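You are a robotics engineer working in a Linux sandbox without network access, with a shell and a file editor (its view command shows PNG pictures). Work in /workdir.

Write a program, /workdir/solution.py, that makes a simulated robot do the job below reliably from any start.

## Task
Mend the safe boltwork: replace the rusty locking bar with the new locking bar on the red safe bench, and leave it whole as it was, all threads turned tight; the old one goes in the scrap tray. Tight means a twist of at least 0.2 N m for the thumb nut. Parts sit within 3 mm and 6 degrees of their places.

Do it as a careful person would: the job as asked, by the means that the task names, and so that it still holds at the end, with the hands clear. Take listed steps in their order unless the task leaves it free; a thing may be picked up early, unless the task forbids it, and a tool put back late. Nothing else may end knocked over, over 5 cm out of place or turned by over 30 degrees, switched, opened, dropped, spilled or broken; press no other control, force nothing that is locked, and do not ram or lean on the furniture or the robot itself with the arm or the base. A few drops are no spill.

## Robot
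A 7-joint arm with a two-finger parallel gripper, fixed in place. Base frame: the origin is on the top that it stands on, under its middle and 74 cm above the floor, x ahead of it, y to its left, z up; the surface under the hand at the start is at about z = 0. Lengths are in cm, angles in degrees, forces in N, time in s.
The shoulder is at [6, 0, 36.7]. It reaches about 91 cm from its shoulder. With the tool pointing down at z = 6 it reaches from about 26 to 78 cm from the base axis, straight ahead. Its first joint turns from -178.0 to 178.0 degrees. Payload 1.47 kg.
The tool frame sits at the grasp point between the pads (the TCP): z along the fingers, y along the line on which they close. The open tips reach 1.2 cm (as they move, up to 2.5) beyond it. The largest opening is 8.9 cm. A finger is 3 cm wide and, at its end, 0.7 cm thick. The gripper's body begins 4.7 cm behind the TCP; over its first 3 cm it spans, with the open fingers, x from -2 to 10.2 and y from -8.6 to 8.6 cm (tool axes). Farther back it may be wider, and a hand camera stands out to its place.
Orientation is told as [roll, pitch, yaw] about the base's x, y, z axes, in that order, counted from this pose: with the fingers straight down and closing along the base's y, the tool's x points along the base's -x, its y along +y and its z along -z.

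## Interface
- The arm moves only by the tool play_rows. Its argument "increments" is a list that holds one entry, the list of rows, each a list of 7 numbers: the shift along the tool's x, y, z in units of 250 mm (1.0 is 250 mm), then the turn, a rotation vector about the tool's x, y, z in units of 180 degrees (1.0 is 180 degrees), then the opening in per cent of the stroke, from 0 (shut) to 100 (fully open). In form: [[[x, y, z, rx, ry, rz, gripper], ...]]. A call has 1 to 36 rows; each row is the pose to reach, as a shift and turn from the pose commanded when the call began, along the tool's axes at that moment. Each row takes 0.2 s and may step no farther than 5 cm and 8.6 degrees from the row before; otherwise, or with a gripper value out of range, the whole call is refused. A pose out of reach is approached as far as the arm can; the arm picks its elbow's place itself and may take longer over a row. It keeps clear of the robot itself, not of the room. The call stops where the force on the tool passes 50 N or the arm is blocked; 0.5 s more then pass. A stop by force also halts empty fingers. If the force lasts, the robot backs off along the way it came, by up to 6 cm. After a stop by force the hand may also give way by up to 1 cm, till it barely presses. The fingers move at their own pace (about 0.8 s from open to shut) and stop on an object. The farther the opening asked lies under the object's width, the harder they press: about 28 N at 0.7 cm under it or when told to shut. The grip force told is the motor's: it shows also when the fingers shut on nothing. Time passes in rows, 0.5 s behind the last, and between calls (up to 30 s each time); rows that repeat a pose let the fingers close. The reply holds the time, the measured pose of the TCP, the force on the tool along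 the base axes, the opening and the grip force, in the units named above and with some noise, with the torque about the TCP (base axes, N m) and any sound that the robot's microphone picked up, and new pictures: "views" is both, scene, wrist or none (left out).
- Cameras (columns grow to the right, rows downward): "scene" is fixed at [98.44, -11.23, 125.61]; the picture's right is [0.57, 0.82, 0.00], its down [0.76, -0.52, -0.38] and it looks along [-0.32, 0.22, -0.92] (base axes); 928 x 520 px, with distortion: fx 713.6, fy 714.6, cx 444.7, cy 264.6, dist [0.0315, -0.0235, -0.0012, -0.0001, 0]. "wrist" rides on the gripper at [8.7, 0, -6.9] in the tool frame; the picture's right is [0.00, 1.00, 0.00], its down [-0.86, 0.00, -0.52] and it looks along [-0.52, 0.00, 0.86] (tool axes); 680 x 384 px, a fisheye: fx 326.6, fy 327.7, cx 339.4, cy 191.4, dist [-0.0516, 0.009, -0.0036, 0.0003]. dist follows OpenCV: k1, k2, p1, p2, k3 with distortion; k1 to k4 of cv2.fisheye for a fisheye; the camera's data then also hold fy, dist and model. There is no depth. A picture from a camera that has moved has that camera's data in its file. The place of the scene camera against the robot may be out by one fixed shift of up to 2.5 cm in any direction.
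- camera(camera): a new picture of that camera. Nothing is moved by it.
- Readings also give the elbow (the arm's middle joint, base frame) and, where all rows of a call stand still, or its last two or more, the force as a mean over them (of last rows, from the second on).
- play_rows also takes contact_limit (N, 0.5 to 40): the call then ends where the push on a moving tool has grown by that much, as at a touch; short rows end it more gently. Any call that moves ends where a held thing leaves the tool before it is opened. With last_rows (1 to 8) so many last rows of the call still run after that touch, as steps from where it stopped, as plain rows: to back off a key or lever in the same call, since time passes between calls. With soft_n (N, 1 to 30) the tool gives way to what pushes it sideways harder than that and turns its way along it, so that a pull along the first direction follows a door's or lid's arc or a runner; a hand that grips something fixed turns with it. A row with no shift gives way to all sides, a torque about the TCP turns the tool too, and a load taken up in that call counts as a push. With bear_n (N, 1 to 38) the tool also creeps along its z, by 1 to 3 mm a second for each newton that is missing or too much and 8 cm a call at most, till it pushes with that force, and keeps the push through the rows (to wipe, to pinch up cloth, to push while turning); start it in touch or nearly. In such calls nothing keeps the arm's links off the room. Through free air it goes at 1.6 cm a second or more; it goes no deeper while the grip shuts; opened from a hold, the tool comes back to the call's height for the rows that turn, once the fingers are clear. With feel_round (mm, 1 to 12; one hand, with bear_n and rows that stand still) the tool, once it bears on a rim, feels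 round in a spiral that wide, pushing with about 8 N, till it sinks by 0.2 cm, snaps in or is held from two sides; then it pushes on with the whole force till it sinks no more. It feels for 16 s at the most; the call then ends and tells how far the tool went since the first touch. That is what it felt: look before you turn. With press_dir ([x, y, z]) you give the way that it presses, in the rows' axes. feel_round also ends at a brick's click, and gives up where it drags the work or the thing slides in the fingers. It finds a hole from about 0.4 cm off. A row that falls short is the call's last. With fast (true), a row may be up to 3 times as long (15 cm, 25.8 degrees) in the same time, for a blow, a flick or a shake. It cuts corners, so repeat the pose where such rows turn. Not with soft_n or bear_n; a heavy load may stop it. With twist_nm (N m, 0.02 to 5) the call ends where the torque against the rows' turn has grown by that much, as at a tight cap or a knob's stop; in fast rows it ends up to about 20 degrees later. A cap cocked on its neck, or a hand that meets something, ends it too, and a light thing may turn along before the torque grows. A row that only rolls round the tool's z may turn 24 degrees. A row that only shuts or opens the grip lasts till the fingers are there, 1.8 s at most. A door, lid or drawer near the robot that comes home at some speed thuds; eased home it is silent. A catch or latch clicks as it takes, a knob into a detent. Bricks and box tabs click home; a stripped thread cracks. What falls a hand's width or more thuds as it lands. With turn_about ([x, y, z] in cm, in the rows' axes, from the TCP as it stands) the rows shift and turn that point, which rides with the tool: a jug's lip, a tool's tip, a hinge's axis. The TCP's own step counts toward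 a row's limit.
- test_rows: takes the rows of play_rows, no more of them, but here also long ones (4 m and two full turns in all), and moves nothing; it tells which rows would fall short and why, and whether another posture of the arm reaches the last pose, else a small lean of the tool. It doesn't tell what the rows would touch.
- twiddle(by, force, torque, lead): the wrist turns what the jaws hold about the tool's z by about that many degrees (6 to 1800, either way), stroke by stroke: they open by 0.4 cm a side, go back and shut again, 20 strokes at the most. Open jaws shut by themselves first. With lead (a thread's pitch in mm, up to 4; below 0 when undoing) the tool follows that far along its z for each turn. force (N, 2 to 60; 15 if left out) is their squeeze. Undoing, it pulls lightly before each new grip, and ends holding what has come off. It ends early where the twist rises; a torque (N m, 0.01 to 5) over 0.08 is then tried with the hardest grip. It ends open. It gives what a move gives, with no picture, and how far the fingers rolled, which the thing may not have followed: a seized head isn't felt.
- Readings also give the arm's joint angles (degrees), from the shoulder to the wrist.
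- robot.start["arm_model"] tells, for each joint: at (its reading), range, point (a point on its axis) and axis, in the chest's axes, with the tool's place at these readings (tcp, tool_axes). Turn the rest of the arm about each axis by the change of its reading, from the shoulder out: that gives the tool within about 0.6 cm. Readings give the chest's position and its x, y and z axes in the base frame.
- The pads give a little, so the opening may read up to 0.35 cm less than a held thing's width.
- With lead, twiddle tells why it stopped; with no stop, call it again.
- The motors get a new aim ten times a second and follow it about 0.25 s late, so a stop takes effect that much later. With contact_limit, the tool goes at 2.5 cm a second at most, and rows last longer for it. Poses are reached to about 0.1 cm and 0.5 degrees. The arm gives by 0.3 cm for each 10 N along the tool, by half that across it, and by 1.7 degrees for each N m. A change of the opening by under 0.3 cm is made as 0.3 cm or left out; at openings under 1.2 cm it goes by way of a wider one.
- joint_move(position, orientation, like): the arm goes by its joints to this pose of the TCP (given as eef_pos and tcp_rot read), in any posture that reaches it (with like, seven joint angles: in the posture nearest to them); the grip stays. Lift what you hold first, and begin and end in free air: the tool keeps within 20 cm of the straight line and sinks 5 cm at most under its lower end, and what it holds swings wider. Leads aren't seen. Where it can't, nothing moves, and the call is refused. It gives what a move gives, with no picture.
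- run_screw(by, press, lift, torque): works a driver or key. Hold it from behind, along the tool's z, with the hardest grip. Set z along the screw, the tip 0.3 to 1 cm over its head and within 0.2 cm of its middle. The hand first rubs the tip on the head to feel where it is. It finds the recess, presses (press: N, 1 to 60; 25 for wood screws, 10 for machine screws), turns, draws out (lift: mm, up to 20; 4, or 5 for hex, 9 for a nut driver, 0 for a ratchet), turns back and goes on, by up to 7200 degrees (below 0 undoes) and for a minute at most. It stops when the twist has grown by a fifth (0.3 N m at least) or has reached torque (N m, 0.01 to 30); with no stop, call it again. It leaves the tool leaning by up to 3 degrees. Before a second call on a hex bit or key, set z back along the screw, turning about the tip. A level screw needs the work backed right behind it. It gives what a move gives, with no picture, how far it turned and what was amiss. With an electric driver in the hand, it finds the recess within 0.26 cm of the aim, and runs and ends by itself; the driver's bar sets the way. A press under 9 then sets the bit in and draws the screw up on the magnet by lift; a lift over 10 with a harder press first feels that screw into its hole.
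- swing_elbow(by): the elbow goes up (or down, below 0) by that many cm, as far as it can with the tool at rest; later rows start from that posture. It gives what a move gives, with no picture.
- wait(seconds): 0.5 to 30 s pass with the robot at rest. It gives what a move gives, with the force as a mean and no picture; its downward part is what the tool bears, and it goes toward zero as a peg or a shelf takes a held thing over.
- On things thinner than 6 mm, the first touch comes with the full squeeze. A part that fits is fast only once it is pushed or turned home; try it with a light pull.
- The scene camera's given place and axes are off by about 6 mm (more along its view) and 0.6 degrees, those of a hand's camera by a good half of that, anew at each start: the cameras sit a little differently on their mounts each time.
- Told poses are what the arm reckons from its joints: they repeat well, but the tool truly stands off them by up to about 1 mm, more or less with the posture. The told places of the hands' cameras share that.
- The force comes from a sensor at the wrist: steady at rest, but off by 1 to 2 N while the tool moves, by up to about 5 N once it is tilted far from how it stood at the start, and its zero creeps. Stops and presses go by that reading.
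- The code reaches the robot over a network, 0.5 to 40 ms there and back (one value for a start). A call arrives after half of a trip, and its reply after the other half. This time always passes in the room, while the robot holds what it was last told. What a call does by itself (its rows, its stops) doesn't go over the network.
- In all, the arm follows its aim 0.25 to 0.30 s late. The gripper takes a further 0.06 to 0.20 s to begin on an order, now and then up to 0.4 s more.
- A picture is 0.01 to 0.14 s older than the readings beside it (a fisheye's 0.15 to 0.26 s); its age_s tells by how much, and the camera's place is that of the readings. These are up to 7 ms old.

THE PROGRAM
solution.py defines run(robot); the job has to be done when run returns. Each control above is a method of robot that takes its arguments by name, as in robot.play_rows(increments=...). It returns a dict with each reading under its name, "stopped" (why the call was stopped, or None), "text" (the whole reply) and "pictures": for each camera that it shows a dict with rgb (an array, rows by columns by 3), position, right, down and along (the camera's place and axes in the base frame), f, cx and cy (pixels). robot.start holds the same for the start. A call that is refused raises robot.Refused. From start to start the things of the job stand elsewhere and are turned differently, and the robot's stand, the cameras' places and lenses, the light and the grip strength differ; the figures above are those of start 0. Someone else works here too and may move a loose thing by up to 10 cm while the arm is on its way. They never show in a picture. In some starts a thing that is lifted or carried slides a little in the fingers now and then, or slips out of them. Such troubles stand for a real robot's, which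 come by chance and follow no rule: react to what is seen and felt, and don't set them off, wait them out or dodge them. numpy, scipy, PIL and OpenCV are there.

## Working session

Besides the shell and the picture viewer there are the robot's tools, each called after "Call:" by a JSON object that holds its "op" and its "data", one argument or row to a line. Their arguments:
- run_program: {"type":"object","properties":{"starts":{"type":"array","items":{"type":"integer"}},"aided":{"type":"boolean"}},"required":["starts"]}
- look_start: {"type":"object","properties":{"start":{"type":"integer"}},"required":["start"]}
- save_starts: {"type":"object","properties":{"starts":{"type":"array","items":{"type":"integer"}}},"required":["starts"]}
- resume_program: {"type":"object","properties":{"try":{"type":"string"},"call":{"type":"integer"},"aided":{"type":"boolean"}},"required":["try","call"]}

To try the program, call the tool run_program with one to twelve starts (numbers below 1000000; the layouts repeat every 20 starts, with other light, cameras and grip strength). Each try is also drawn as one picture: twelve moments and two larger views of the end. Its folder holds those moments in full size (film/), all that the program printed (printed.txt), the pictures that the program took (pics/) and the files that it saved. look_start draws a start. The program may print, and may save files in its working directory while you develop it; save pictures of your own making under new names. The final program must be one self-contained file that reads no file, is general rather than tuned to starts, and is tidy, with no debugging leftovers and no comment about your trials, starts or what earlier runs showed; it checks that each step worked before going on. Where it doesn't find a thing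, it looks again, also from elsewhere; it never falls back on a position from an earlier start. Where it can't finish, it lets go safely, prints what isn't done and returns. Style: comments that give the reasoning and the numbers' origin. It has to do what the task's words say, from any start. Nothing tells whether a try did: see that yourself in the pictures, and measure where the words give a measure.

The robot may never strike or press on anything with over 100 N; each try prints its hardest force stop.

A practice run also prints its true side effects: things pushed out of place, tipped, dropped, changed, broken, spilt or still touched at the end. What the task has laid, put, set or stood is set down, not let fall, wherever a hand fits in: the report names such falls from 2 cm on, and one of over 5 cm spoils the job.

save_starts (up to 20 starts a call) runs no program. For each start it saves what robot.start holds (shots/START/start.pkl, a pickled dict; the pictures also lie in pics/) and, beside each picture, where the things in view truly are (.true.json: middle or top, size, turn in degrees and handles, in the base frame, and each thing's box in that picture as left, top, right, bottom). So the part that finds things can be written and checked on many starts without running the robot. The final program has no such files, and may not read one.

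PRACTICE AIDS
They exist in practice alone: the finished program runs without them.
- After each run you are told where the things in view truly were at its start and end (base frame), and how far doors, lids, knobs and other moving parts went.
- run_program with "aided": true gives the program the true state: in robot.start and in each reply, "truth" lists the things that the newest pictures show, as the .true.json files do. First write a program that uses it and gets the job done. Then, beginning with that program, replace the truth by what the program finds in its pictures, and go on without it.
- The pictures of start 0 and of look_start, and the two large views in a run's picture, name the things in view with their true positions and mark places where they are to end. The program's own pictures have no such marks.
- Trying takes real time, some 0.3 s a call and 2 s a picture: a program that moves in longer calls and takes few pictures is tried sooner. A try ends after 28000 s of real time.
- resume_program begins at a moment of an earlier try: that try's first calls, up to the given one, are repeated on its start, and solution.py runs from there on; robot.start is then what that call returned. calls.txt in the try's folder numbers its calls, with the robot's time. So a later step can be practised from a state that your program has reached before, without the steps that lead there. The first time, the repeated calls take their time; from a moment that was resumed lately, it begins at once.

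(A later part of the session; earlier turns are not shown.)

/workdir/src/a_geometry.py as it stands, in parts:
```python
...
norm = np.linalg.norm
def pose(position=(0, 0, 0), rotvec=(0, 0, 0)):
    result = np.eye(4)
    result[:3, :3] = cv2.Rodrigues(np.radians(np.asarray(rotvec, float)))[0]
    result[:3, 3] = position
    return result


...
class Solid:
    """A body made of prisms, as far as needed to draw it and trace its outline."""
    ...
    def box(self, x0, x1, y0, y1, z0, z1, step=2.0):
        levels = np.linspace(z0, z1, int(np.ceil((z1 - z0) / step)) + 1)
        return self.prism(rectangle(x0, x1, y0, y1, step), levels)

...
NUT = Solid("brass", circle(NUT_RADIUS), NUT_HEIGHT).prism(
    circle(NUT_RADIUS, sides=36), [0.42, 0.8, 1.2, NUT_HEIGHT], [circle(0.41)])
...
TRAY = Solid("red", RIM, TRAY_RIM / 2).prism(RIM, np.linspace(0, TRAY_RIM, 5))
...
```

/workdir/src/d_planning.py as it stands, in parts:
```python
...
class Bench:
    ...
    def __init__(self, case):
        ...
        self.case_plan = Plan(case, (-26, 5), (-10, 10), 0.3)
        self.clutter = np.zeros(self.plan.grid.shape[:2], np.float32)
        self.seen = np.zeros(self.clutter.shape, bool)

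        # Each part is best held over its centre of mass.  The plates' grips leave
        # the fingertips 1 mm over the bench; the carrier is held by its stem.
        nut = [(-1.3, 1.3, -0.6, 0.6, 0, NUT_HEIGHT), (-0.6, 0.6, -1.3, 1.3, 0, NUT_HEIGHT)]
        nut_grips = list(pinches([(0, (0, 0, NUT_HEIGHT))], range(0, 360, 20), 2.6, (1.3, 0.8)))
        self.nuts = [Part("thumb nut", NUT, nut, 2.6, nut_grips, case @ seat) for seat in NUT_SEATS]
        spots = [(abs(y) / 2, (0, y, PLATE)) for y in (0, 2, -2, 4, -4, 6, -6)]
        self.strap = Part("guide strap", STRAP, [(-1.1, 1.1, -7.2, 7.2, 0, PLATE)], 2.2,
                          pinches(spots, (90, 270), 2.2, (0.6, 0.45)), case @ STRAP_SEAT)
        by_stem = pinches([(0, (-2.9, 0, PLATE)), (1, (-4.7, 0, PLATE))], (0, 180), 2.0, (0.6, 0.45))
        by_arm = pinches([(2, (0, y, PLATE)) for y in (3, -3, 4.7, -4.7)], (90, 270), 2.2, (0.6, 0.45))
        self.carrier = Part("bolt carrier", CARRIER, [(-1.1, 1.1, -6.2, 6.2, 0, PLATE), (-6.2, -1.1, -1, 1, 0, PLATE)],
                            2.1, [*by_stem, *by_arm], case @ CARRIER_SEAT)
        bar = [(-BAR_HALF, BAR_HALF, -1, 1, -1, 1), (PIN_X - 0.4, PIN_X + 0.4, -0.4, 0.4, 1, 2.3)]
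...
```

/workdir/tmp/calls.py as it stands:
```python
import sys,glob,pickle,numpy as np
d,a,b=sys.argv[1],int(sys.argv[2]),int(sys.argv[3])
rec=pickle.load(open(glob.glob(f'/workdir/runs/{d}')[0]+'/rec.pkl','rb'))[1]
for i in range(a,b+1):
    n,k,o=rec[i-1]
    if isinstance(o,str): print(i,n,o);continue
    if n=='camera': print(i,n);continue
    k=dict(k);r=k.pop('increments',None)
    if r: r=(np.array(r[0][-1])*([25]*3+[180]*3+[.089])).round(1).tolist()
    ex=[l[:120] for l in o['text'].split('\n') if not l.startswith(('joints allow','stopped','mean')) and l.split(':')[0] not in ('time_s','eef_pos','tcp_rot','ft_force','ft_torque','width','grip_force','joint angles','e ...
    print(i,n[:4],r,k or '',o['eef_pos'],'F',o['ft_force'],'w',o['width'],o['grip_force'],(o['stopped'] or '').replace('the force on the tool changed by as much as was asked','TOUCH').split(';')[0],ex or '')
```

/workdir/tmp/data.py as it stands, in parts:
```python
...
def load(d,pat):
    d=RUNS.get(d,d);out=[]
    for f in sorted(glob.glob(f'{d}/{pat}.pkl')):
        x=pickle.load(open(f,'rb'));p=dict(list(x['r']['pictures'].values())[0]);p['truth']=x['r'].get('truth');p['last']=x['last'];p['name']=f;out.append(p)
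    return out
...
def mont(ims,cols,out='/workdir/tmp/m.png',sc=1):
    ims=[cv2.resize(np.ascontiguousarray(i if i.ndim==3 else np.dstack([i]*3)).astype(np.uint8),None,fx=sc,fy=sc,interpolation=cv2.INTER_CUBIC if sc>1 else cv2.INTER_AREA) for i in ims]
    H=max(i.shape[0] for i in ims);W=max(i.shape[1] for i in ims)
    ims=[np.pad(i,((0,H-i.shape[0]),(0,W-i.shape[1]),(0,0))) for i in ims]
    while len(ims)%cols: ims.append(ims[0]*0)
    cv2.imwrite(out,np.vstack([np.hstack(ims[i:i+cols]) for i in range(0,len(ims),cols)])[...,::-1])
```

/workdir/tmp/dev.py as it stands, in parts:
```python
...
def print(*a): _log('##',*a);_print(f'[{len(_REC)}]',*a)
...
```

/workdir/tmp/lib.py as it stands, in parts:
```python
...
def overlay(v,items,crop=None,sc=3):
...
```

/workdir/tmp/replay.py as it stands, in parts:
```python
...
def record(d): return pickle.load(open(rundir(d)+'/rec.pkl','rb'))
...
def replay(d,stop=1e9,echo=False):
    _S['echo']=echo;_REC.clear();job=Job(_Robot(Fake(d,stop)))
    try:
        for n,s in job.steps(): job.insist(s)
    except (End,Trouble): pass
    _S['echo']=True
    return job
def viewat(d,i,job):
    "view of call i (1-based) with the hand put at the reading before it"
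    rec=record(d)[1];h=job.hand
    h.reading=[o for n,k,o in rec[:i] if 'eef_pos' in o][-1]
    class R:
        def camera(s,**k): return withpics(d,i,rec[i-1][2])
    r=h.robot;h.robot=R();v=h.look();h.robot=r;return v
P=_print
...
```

```bash
cd /workdir/tmp && cat > t16.py <<'E'
import pickle,glob,numpy as np,sys
def swivel(o):
    S=np.array([6,0,36.7]);e=np.array(o['elbow'])-S;t=np.array(o['eef_pos'])-S;n=np.array([-t[1],t[0],0]);return e@n/np.linalg.norm(n)
for d in sorted(glob.glob('../runs/'+sys.argv[1])):
    st,rec=pickle.load(open(d+'/rec.pkl','rb'))
    R=[(i+1,o) for i,(n,k,o) in enumerate(rec) if not isinstance(o,str) and 'elbow' in o]
    J=np.array([o['joint angles'] for i,o in R[2:]])
    print(d[-2:],'min elbow z',min(o['elbow'][2] for i,o in R[2:]),'side',[int(swivel(o)) for i,o in R[2::len(R)//14]],'J2',J[:,1].min(),'J6',J[:,5].min())
if len(sys.argv)>2:
    st,rec=pickle.load(open('../runs/'+sys.argv[2]+'/rec.pkl','rb'));last=99
    for i,(n,k,o) in enumerate(rec[:200]):
        if not isinstance(o,str) and 'elbow' in o and abs(swivel(o)-last)>4: last=swivel(o);print(i+1,n,np.round(o['eef_pos']),np.round(o['tcp_rot']),np.round(o['joint angles']),round(last))
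E
python3 t16.py '010*' 010_start25
```

```text
20 min elbow z 45.61 side [1, -10, -2, 0, 0, -3, 0, -5, -2, -2, 0, 0, 7, -1, 0] J2 -34.1 J6 -4.4
21 min elbow z 40.89 side [-2, -11, -4, -2, -2, -4, -2, -8, -5, -5, -2, -4, -1, -2, -2] J2 -29.5 J6 -0.6
25 min elbow z 32.29 side [-5, 14, 21, 21, 24, 20, 22, 15, 22, 16, 28, 16, 23, 16, 16] J2 -98.5 J6 -5.3
26 min elbow z 42.69 side [-5, 1, 8, 12, 6, 9, 9, 7, -11, 6, 7, 7, -13, 6] J2 -69.3 J6 -3.6
27 min elbow z 41.09 side [4, -8, 0, 0, 0, 0, -1, 0, 0, 0, 4, 2, 1, 1] J2 -43.2 J6 -8.9
29 min elbow z 36.0 side [-5, 10, 11, 15, 21, 20, 15, 18, 20, 21, 15, 18, 15, 14] J2 -85.8 J6 -3.5
30 min elbow z 39.92 side [0, -11, -11, -3, 0, -4, 2, -1, -1, -4, -8, -9, -9, -7, -10] J2 -42.0 J6 -4.9
33 min elbow z 39.4 side [-5, 11, 17, 19, 21, 11, 12, 17, 18, 19, 19, 17, 19, 17, 12] J2 -79.2 J6 -2.5
35 min elbow z 39.99 side [0, -12, -4, -3, -2, -4, -1, -5, -5, -5, -4, -4, -6, -3, -1] J2 -30.4 J6 -3.4
36 min elbow z 36.89 side [-2, -10, -10, 0, 0, 0, -3, -4, -2, -2, 0, 0, 0, -1, -2] J2 -36.4 J6 -2.6
37 min elbow z 42.5 side [4, -6, 1, 2, 7, 0, -2, -2, -4, -11, 4, 2, -10, -4, -2] J2 -55.2 J6 -14.3
38 min elbow z 36.9 side [0, -4, -3, 6, 3, -4, 6, 9, 5, 5, 8, 5, 2, 2] J2 -23.7 J6 0.2
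1 play_rows [36. 12. 42.] [ 0. -0.  0.] [  64.  -36.  -31.  129.  -18.   84. -140.] -11
3 joint_move [ 52. -15.  40.] [  0.  25. 162.] [-55. -21.  34. 131.  19.  43. -14.] 6
5 play_rows [ 55. -18.  23.] [  0.   0. 160.] [-53.  20.  36. 113. -15.  52.  11.] -5
9 play_rows [ 52. -13.  14.] [-0. 25. 80.] [-20.  21.  12. 125. -44.  45. 127.] 0
13 play_rows [ 51. -16.  15.] [  0.   0. 160.] [-67.  26.  48. 126. -31.  40.  22.] -9
15 play_rows [ 51. -17.  15.] [  -0.    0. -120.] [-79.  36.  61. 123. -45.  47. -49.] -14
19 play_rows [ 64. -17.  36.] [ -0.  25. 163.] [-137.  -18.  115.  110.   27.   39.  -18.] 7
23 play_rows [ 32. -22.  36.] [  0.  23. 140.] [-79. -54.  33. 154.  38.  55. -30.] 15
27 play_rows [ 52. -20.  15.] [   0.   -0. -164.] [-159.  -31.  133.  119.   34.   44.  -64.] 10
33 twiddle [ 52. -21.  11.] [ -1.  -0. -73.] [-153.  -44.  126.  116.   50.   47. -164.] 15
42 play_rows [ 39. -26.  14.] [  0.   0. 155.] [-138.  -53.   99.  134.   66.   59.  -57.] 22
62 twiddle [ 56. -17.  11.] [ -0.  -1. -59.] [-148.  -48.  125.  112.   52.   49. -173.] 16
71 play_rows [ 48. -30.  14.] [ -0.  -0. 168.] [-153.  -59.  106.  113.   65.   65.  -64.] 21
99 play_rows [ 32. -30.   3.] [  0.   0. 130.] [-157.  -64.  116.  134.   87.   53.  -55.] 25
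119 play_rows [57.  1. 14.] [   0.   -0. -178.] [-115.  -57.  107.  115.   64.   64.  -41.] 20
130 play_rows [ 68. -19.  14.] [  0.   0. 123.] [-158.  -73.  110.   74.   68.   77.   11.] 14
134 play_rows [ 52. -16.  14.] [ -0.   0. 120.] [-131.  -63.  101.  120.   70.   68.   -4.] 23
146 play_rows [ 68. -19.  14.] [   0.   -0. -167.] [-160.  -68.  116.   74.   61.   73.  -58.] 13
162 play_rows [ 53. -36.  14.] [  0.   0. 102.] [-166.  -70.  105.   94.   71.   75.    4.] 19
174 play_rows [ 52. -16.  14.] [  0.  -0. 135.] [-131.  -64.  100.  119.   70.   69.  -18.] 23
194 play_rows [ 55. -41.  14.] [  0.   3. 140.] [-175.  -71.  108.   84.   69.   73.  -33.] 16
```

```bash
cd /workdir/tmp && ls ../runs/010_start26/film; python3 -c "
import cv2
a=cv2.imread('../runs/010_start26/film.png');print(a.shape);h=a.shape[0]
cv2.imwrite('m.png',cv2.resize(a,None,fx=.7,fy=.7,interpolation=cv2.INTER_AREA))"
```

```text
00_0s.png
01_16s.png
02_35s.png
03_53s.png
04_274s.png
05_333s.png
06_553s.png
07_697s.png
08_824s.png
09_970s.png
10_1136s.png
11_1264s.png
(1000, 1280, 3)
```

View /workdir/tmp/m.png

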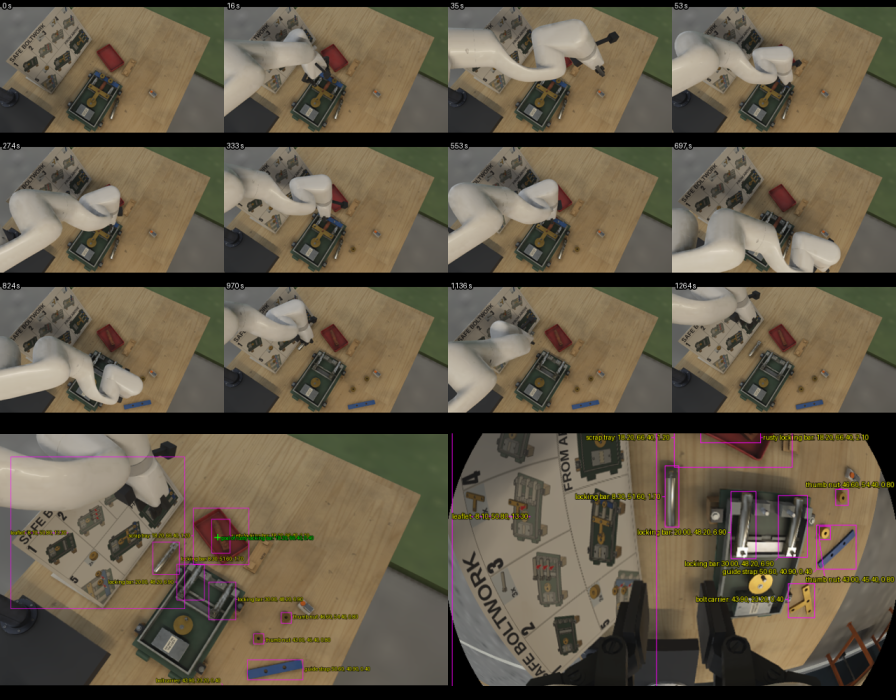

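```bash
cd /workdir && grep -v "twiddle" runs/010_start37/log.txt | awk -F'[][ ]' '($2>=318 && $2<=445)' | grep -v "survey [rng]\|check\|##" | sed 's/; the commanded pose is now the measured one//' | cut -c1-150; cd tmp;  cat > t10.py <<'E'
from replay import *
d='010_start37';job=replay(d,26);ims=[]
for c in (49,51,69,71):
    v=viewat(d,c,job);t=[t for t in record(d)[1][c-1][2]['truth'] if t['name']=='thumb nut' and t['tilt']>45][0]
    ims.append(overlay(v,[(Solid().box(0,.01,0,.01,0,.01),pose(t['centre']))],(100,100),4))
P(t)
mont(ims,4)
E
python3 t10.py
```

```text
[318 988]  see thumb nut True [0.65, 0.65, 0.65] [ -5.6 -16.7  -0.   44.7   0. ] err [ 0.21 -0.27 -0.4 ] yaw 138 truetilt 90 0.1
[318 988]  grip thumb nut [0.   0.   2.78] [ -0.   0. -80.] [0.01 4.  ] 0.3
[326 1003] STOP play_rows stopped in row 6: the held thing left the tool 0.0 [17.11, -47.81, 5.53]
[331 1013]  see thumb nut True [0.36, 0.36, 0.62] [ -5.5 -16.7  -0.   44.7   0. ] err [ 0.3  -0.26 -0.4 ] yaw 124 truetilt 90 0.1
[331 1013]  grip thumb nut [0.   0.   2.78] [ -0.   0. -80.] [0.01 4.  ] 0.3
[339 1029] STOP play_rows stopped in row 8: the held thing left the tool 0.0 [17.2, -47.82, 6.58]
[348 1044]  survey thumb nut True [0.27, 0.27, 0.65, 0.49, 0.13] [ -6.9 -16.6  -0.   -0.1   0. ] err [ 0.03 -0.26 -0.4 ] yaw -9 truetilt 90 0.3
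[348 1044]  survey thumb nut True [0.8] [  6.  -15.1  -0.  -24.8   0. ] err [-0.1 -0.2  0. ] yaw -22 truetilt 0 0.0
[348 1044]  survey scrap tray True [0.88] [ 12.6   8.7  -0.  153.1   0. ]  0.1
[352 1051]  see thumb nut True [0.67, 0.67, 0.68] [ -7.2 -16.2  -0.   44.5   0. ] err [ 0.14  0.31 -0.4 ] yaw 36 truetilt 90 0.1
[352 1051]  grip thumb nut [0.   0.   2.78] [ -0.   0. -80.] [0.01 4.  ] 0.3
[365 1076]  held thumb nut  [ 0.  0. -0.] turn -0.0 err [ 0.01  0.36 -0.35] yaw 36 truetilt 90
[367 1081]  lower thumb nut 0.47 [ 0.  -2.5  8.7 60.   0. ]
[368 1095] STOP play_rows stopped in row 10: it sank and bears again, or is held from two sides 1.6 [31.46, -42.43, 11.44]
[378 1110]  survey thumb nut True [0.0, 0.0, 0.78, 0.66, 0.19] [13.2  1.2 -0.   0.3  0. ] err [-0.01 -0.29  0.  ] yaw -164 truetilt 0 0.3
[378 1110]  survey thumb nut True [0.82] [  6.1 -15.1  -0.  -24.9   0. ] err [-0.03 -0.24  0.  ] yaw -23 truetilt 0 0.0
[378 1110]  survey scrap tray True [0.88] [ 12.7   8.8  -0.  152.9   0. ]  0.1
[382 1118]  see thumb nut True [0.81] [13.   1.4 -0.  -0.   0. ] err [ 0.04 -0.02  0.  ] yaw -165 truetilt 0 0.1
[382 1118]  grip thumb nut [-0.38  0.14  3.7 ] [ -5. -30. -20.] [1.71 4.  ] 0.5
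[398 1155]  survey thumb nut True [0.0, 0.0, 0.63, 0.47, 0.13] [ 14.6 -19.6  -0.   -0.1   0. ] err [ 0.09 -0.65 -0.4 ] yaw -88 truetilt 90 0.3
[398 1155]  survey thumb nut True [0.82] [  6.  -15.2  -0.  -24.9   0. ] err [-0.1 -0.2  0. ] yaw -23 truetilt 0 0.0
[398 1155]  survey scrap tray True [0.89] [ 14.7   6.2  -0.  154.5   0. ]  0.0
[402 1162]  see thumb nut True [0.66, 0.66, 0.68, 0.18] [ 14.4 -19.2  -0.   44.7   0. ] err [ 0.16 -0.24 -0.4 ] yaw -43 truetilt 90 0.1
[402 1162]  grip thumb nut [0.   0.   2.78] [ -0.   0. -80.] [0.03 4.  ] 0.3
[415 1188]  held thumb nut  [-0.  0. -0.] turn -0.0 err [ 0.25 -0.19 -0.43] yaw -43 truetilt 90
[417 1192]  lower thumb nut 0.44 [ 0.  -2.5  8.7 60.   0. ]
[423 1215]  held thumb nut  [-0. -0. -0.] turn -0.0 err [ 0.29 -0.18 -0.47] yaw -44 truetilt 90
[425 1220]  lower thumb nut 0.4 [ 0.  -2.5  8.7 60.   0. ]
[428 1239]  held thumb nut  [-0. -0. -0.] turn -0.0 err [ 0.25 -0.22 -0.43] yaw -46 truetilt 90
[432 1252]  lower thumb nut -0.08 [ -6.  -16.5  -0.   27.7   0. ]
[443 1271]  survey thumb nut True [0.6, 0.6, 0.61, 0.6, 0.13] [-21.7  33.2  -0.   -0.    0. ] err [23.92 46.09 -0.4 ] yaw -75 truetilt 90 0.4
[443 1271]  survey thumb nut True [0.82] [  6.1 -15.2  -0.  -25.    0. ] err [-0.1  -0.23  0.  ] yaw -23 truetilt 0 0.1
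[443 1271]  survey scrap tray True [0.89] [ 14.7   6.3  -0.  154.7   0. ]  0.0
{'name': 'thumb nut', 'centre': [16.9, -47.5, 1.2], 'size': [2.6, 2.6, 1.6], 'yaw': -138.0, 'tilt': 90, 'foot_top_z': [-0.5, 2.9]}
```

View /workdir/tmp/m.png

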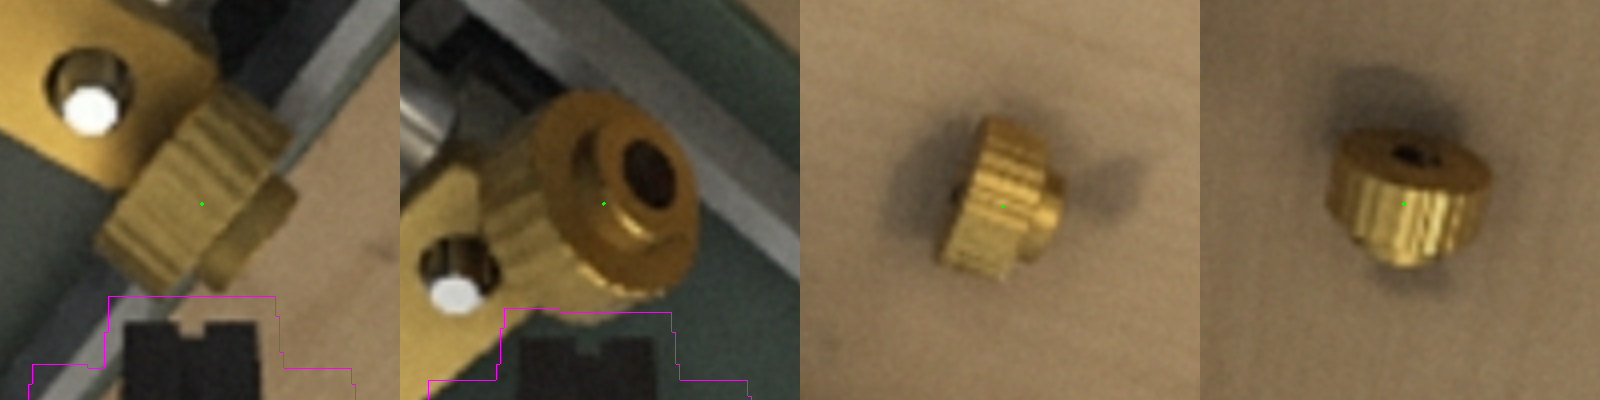

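```bash
cd /workdir && python3 tmp/calls.py 010_start37 385 390 | cut -c1-210; cd tmp;  cat > t10.py <<'E'
from replay import *
d='010_start37';job=replay(d,387);ims=[];b=job.bench
for c in (380,382,387):
    v=viewat(d,c,job)
    ims.append(overlay(v,[(NUT,b.nuts[0].place),(TRAY,b.tray.place)],(260,200),2))
mont(ims,4)
E
python3 t10.py | grep -v '^\['
```

```text
385 play [0.1, -0.0, -0.1, 0.2, -0.4, -0.2, 4.0] {'contact_limit': 4.0} [42.26, -46.11, 6.77] F [0.2, -0.3, 0.2] w 3.95 0.2  
386 camera
387 play [-0.0, 0.0, 3.5, 0.1, 0.3, -0.3, 4.0] {'contact_limit': 4.0} [42.91, -47.65, 3.7] F [0.1, -0.1, 0.3] w 3.95 0.0  
388 play [0.0, -0.0, -0.0, 0.0, 0.0, -0.0, 0.0]  [42.9, -47.69, 3.71] F [-0.9, -1.3, 0.5] w 2.89 27.6  
389 play [4.9, -0.0, -8.4, -0.0, -0.0, 0.0, 0.0] {'contact_limit': 20} [42.95, -47.68, 13.31] F [0.3, 0.0, -0.1] w 0.0 23.2  
390 play [0.6, -0.0, -1.0, -0.0, -0.0, -0.0, 0.0] {'contact_limit': 20} [43.01, -47.69, 14.47] F [0.0, -0.4, 0.2] w 0.0 22.1  Traceback (most recent call last):
  File "/workdir/tmp/t10.py", line 4, in <module>
    v=viewat(d,c,job)
  File "/workdir/tmp/replay.py", line 33, in viewat
    r=h.robot;h.robot=R();v=h.look();h.robot=r;return v
                            ~~~~~~^^
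  File "<string>", line 728, in look
KeyError: 'wrist'
```

View /workdir/tmp/m.png

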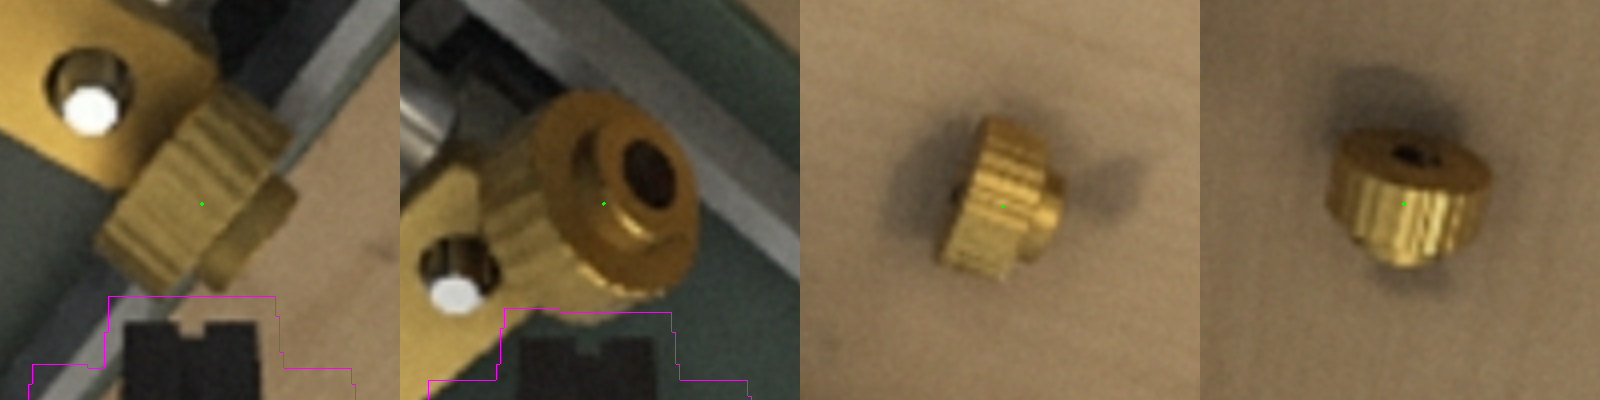

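```bash
cd /workdir && python3 tmp/calls.py 010_start25 178 179 | cut -c1-200; python3 tmp/calls.py 010_start25 190 191 | cut -c1-200; cat > solution.py <<'E'
def run(robot):
    def go(rows,**k):
        o=robot.play_rows(increments=[rows],views='wrist',**k)
        t=[t for t in o['truth'] if t['name']=='locking bar' and abs(t['centre'][0]-52)<1.5]
        print(k,o['time_s'],o['eef_pos'],o['tcp_rot'],o['ft_force'],(o['stopped'] or '')[:70],[(x['centre'],x['tilt']) for x in t]);return o
    still=[[0]*7]
    z0=go(still)['eef_pos']
    o=go(still*12,bear_n=7,soft_n=2)
    go([[0,0,-.004*i,0,0,0,0] for i in range(1,21)]+[[0,0,-.08,0,0,0,0]]*2)
    go([[0,.012,0,0,0,0,0]]*3)
    go([[0,0,.008*i,0,0,0,0] for i in range(1,16)],contact_limit=4)
    go(still*12,bear_n=7,soft_n=2)
    go([[0,0,-.004*i,0,0,0,0] for i in range(1,21)]+[[0,0,-.08,0,0,0,0]]*2)
    go([[0,-.016,0,0,0,0,0]]*3)
    go([[0,0,.008*i,0,0,0,0] for i in range(1,16)],contact_limit=4)
    go(still*10,bear_n=7,feel_round=4)
E
```

```text
178 play [0.0, -0.0, -0.0, -0.1, -0.0, 0.0, 0.0] {'contact_limit': 4.0} [51.84, -16.23, 10.65] F [-0.3, 0.2, -2.3] w 1.96 27.6  
179 play [0.0, -0.0, 3.9, -0.0, -0.0, -0.0, 0.0] {'contact_limit': 4.0} [51.8, -16.27, 9.32] F [-1.4, -0.5, -1.1] w 2.0 27.4 stopped in row 10: TOUCH 
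190 play [0.0, -0.0, -0.0, 0.0, 0.4, -0.1, 0.0] {'contact_limit': 4.0} [52.06, -16.54, 10.68] F [-0.6, 0.0, -2.1] w 1.96 28.6  
191 play [-0.2, 0.0, 3.9, 0.0, -0.0, -0.0, 0.0] {'contact_limit': 4.0} [51.92, -16.66, 8.57] F [-2.2, -1.4, -2.9] w 1.96 27.9 stopped in row 13: TOUCH 
```

Call:
{"op": "resume_program", "data": {
  "try": "010_start25",
  "call": 179,
  "aided": true
}}

```text
start 25: the program ran to its end; ended at 746 s after 10 calls; force stops 0; side effects: sd bolt2 is still touched; picture: runs/011_start25/film.png
truly, at the start (base frame, cm): locking bar middle [48.2, -19.9, 6.9], turned -45.0 degrees; locking bar middle [53.2, -35.8, 2.0], turned 51.0 degrees; locking bar middle [55.3, -12.9, 6.9], turned -45.0 degrees; bolt carrier middle [46.8, -11.5, 7.6], turned -45.0 degrees; guide strap middle [54.0, -18.7, 7.6], turned -45.0 degrees; thumb nut middle [52.3, -20.4, 8.8], turned -45.0 degrees; thumb nut middle [55.8, -16.9, 8.8], turned -45.0 degrees; rusty locking bar middle [51.8, -16.4, 6.9], turned -45.0 degrees; scrap tray top [68.3, -19.2, 0.4], turned -151.0 degrees
truly, at the end (base frame, cm): locking bar middle [48.2, -19.9, 6.9], turned -45.0 degrees; locking bar middle [52.2, -16.9, 6.9], turned -44.0 degrees; locking bar middle [55.3, -12.9, 6.9], turned -45.0 degrees; bolt carrier middle [57.0, 1.6, 0.4], turned 2.0 degrees; guide strap middle [31.9, -30.1, 0.4], turned -139.0 degrees; thumb nut middle [38.2, -25.8, 0.8], turned -61.0 degrees; thumb nut middle [46.6, -32.2, 0.8], turned -61.0 degrees; rusty locking bar middle [68.3, -19.3, 2.1], turned 13.0 degrees; scrap tray top [68.3, -19.2, 0.4], turned -151.0 degrees; scrap tray middle [68.3, -19.2, 1.2], turned -151.0 degrees; motor block middle [42.4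, -42.4, 1.1], turned -59.0 degrees; leaflet middle [79.2, 8.5, 13.3], turned -48.0 degrees
{} 705.4 [51.77, -16.25, 9.29] [0.6, 0.0, 134.6] [-1.6, -1.6, -1.8]  [([52.1, -16.4, 8.2], 2)]
{'bear_n': 7, 'soft_n': 2} 708.3 [51.71, -16.43, 7.99] [0.6, 0.4, 134.6] [-2.3, -1.8, 3.0]  [([52.0, -16.6, 6.9], 2)]
{} 713.3 [51.72, -16.27, 9.73] [0.5, -0.1, 134.7] [-0.6, -0.3, -2.4]  [([52.0, -16.4, 8.6], 2)]
{} 714.4 [51.5, -16.55, 9.74] [0.5, -0.1, 134.8] [-0.5, -0.3, -2.3]  [([51.8, -16.7, 8.6], 2)]
{'contact_limit': 4} 716.3 [51.6, -16.5, 8.8] [0.4, 0.0, 135.0] [0.6, 0.5, -2.7] stopped in row 7: the force on the tool changed by as much as was aske [([51.9, -16.7, 7.7], 2)]
{'bear_n': 7, 'soft_n': 2} 719.2 [51.58, -16.49, 7.96] [0.3, 0.3, 134.9] [1.2, 0.2, 2.9]  [([51.9, -16.6, 6.9], 2)]
{} 724.2 [51.53, -16.45, 9.69] [0.4, 0.1, 134.8] [-0.7, 0.0, -2.3]  [([51.8, -16.6, 8.6], 2)]
{} 725.3 [51.77, -16.16, 9.69] [0.4, 0.1, 134.9] [-0.9, -0.1, -2.4]  [([52.1, -16.3, 8.6], 2)]
{'contact_limit': 4} 726.8 [51.77, -16.25, 9.22] [0.5, 0.3, 134.5] [-1.7, -1.6, -1.7] stopped in row 5: the force on the tool changed by as much as was aske [([52.1, -16.4, 8.1], 2)]
{'bear_n': 7, 'feel_round': 4} 745.7 [51.89, -16.75, 7.76] [0.1, 0.4, 135.6] [1.5, 0.3, 5.2]  [([52.2, -16.9, 6.9], 0)]
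```

```bash
cd /workdir && grep -h " lower " runs/010*/log.txt | grep " 8.7 \| 7.3 \| 7.2 " | awk '{print $4,$6}' | sort | awk '{a[$1]=a[$1]" "$2} END{for(k in a) print k,a[k]}'; grep -H "sank\|feel" runs/010*/log.txt | cut -c1-130; grep -B3 -A3 "no longer" runs/010_start27/log.txt runs/010_start38/log.txt | cut -c24-170
```

```text
guide  -0.02 -0.02 -0.04 -0.05 -0.05 -0.08 0.01 0.09 0.24
thumb  -0.0 -0.01 -0.02 -0.02 -0.02 0.01 0.01 0.01 0.02 0.02 0.05 0.05 0.05 0.05 0.4 0.44 0.44 0.47 0.48
bolt  -0.0 -0.0 -0.02 0.01 0.02 0.02 0.02 0.03 0.04
runs/010_start29/log.txt:[283 908] STOP play_rows stopped in row 10: it sank and bears again, or is held from two sides; the comma
runs/010_start29/log.txt:[325 1131] STOP play_rows stopped in row 10: it sank and bears again, or is held from two sides; the comm
runs/010_start37/log.txt:[368 1095] STOP play_rows stopped in row 10: it sank and bears again, or is held from two sides; the comm
t-[168 739]  see new locking bar True [0.78, 0.67] [ 20.2 -10.5   1.  -12.6   0. ] err [ 0.14  0.15 -0.05] yaw 1 truetilt 0 0.1
t-[168 739]  grip new locking bar [-0.67 -0.22  2.11] [  6. -10.  -1.] [0.91 3.4 ] 0.3
t-[172 747]  check new locking bar [0.0] 0.0
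t:[172 747] ## Trying again: the new locking bar is no longer where it was.
t-[177 758]  see new locking bar True [0.0, 0.0, 0.0, 0.0, 0.69, 0.79, 0.43, 0.46, 0.49, 0.44] [ 11.1 -13.5   1.  -13.7   0. ] err [ 0.09  0.04 -0.
t-[181 763]  see new locking bar True [0.78, 0.65] [ 11.1 -13.4   1.  -13.5   0. ] err [ 0.05  0.12 -0.05] yaw 1 truetilt 0 0.1
t-[181 763]  grip new locking bar [-0.3  0.   1.7] [-0.  0.  0.] [0.07 3.4 ] 0.0

t-[261 887]  see thumb nut True [0.88] [-15.  -16.6  -0.  -53.7   0. ] err [-0.05 -0.09 -0.  ] yaw -23 truetilt 0 0.1
t-[261 887]  grip thumb nut [0.   0.   2.78] [-0.  0.  0.] [0. 4.] 0.3
t-[266 896]  check thumb nut [0.0] 0.14
t:[266 896] ## Trying again: the thumb nut is no longer where it was.
t-[271 906]  see thumb nut True [0.0, 0.0, 0.72] [-15.6 -24.7  -0.   44.7   0. ] err [-0.06 -0.1   0.  ] yaw 76 truetilt 0 0.1
t-[275 910]  see thumb nut True [0.88] [-15.7 -24.7  -0.   44.8   0. ] err [-0.07 -0.08  0.  ] yaw 76 truetilt 0 0.1
t-[275 910]  grip thumb nut [ 0.   -0.    2.78] [  -0.    0. -100.] [0.01 4.  ] 0.4
```

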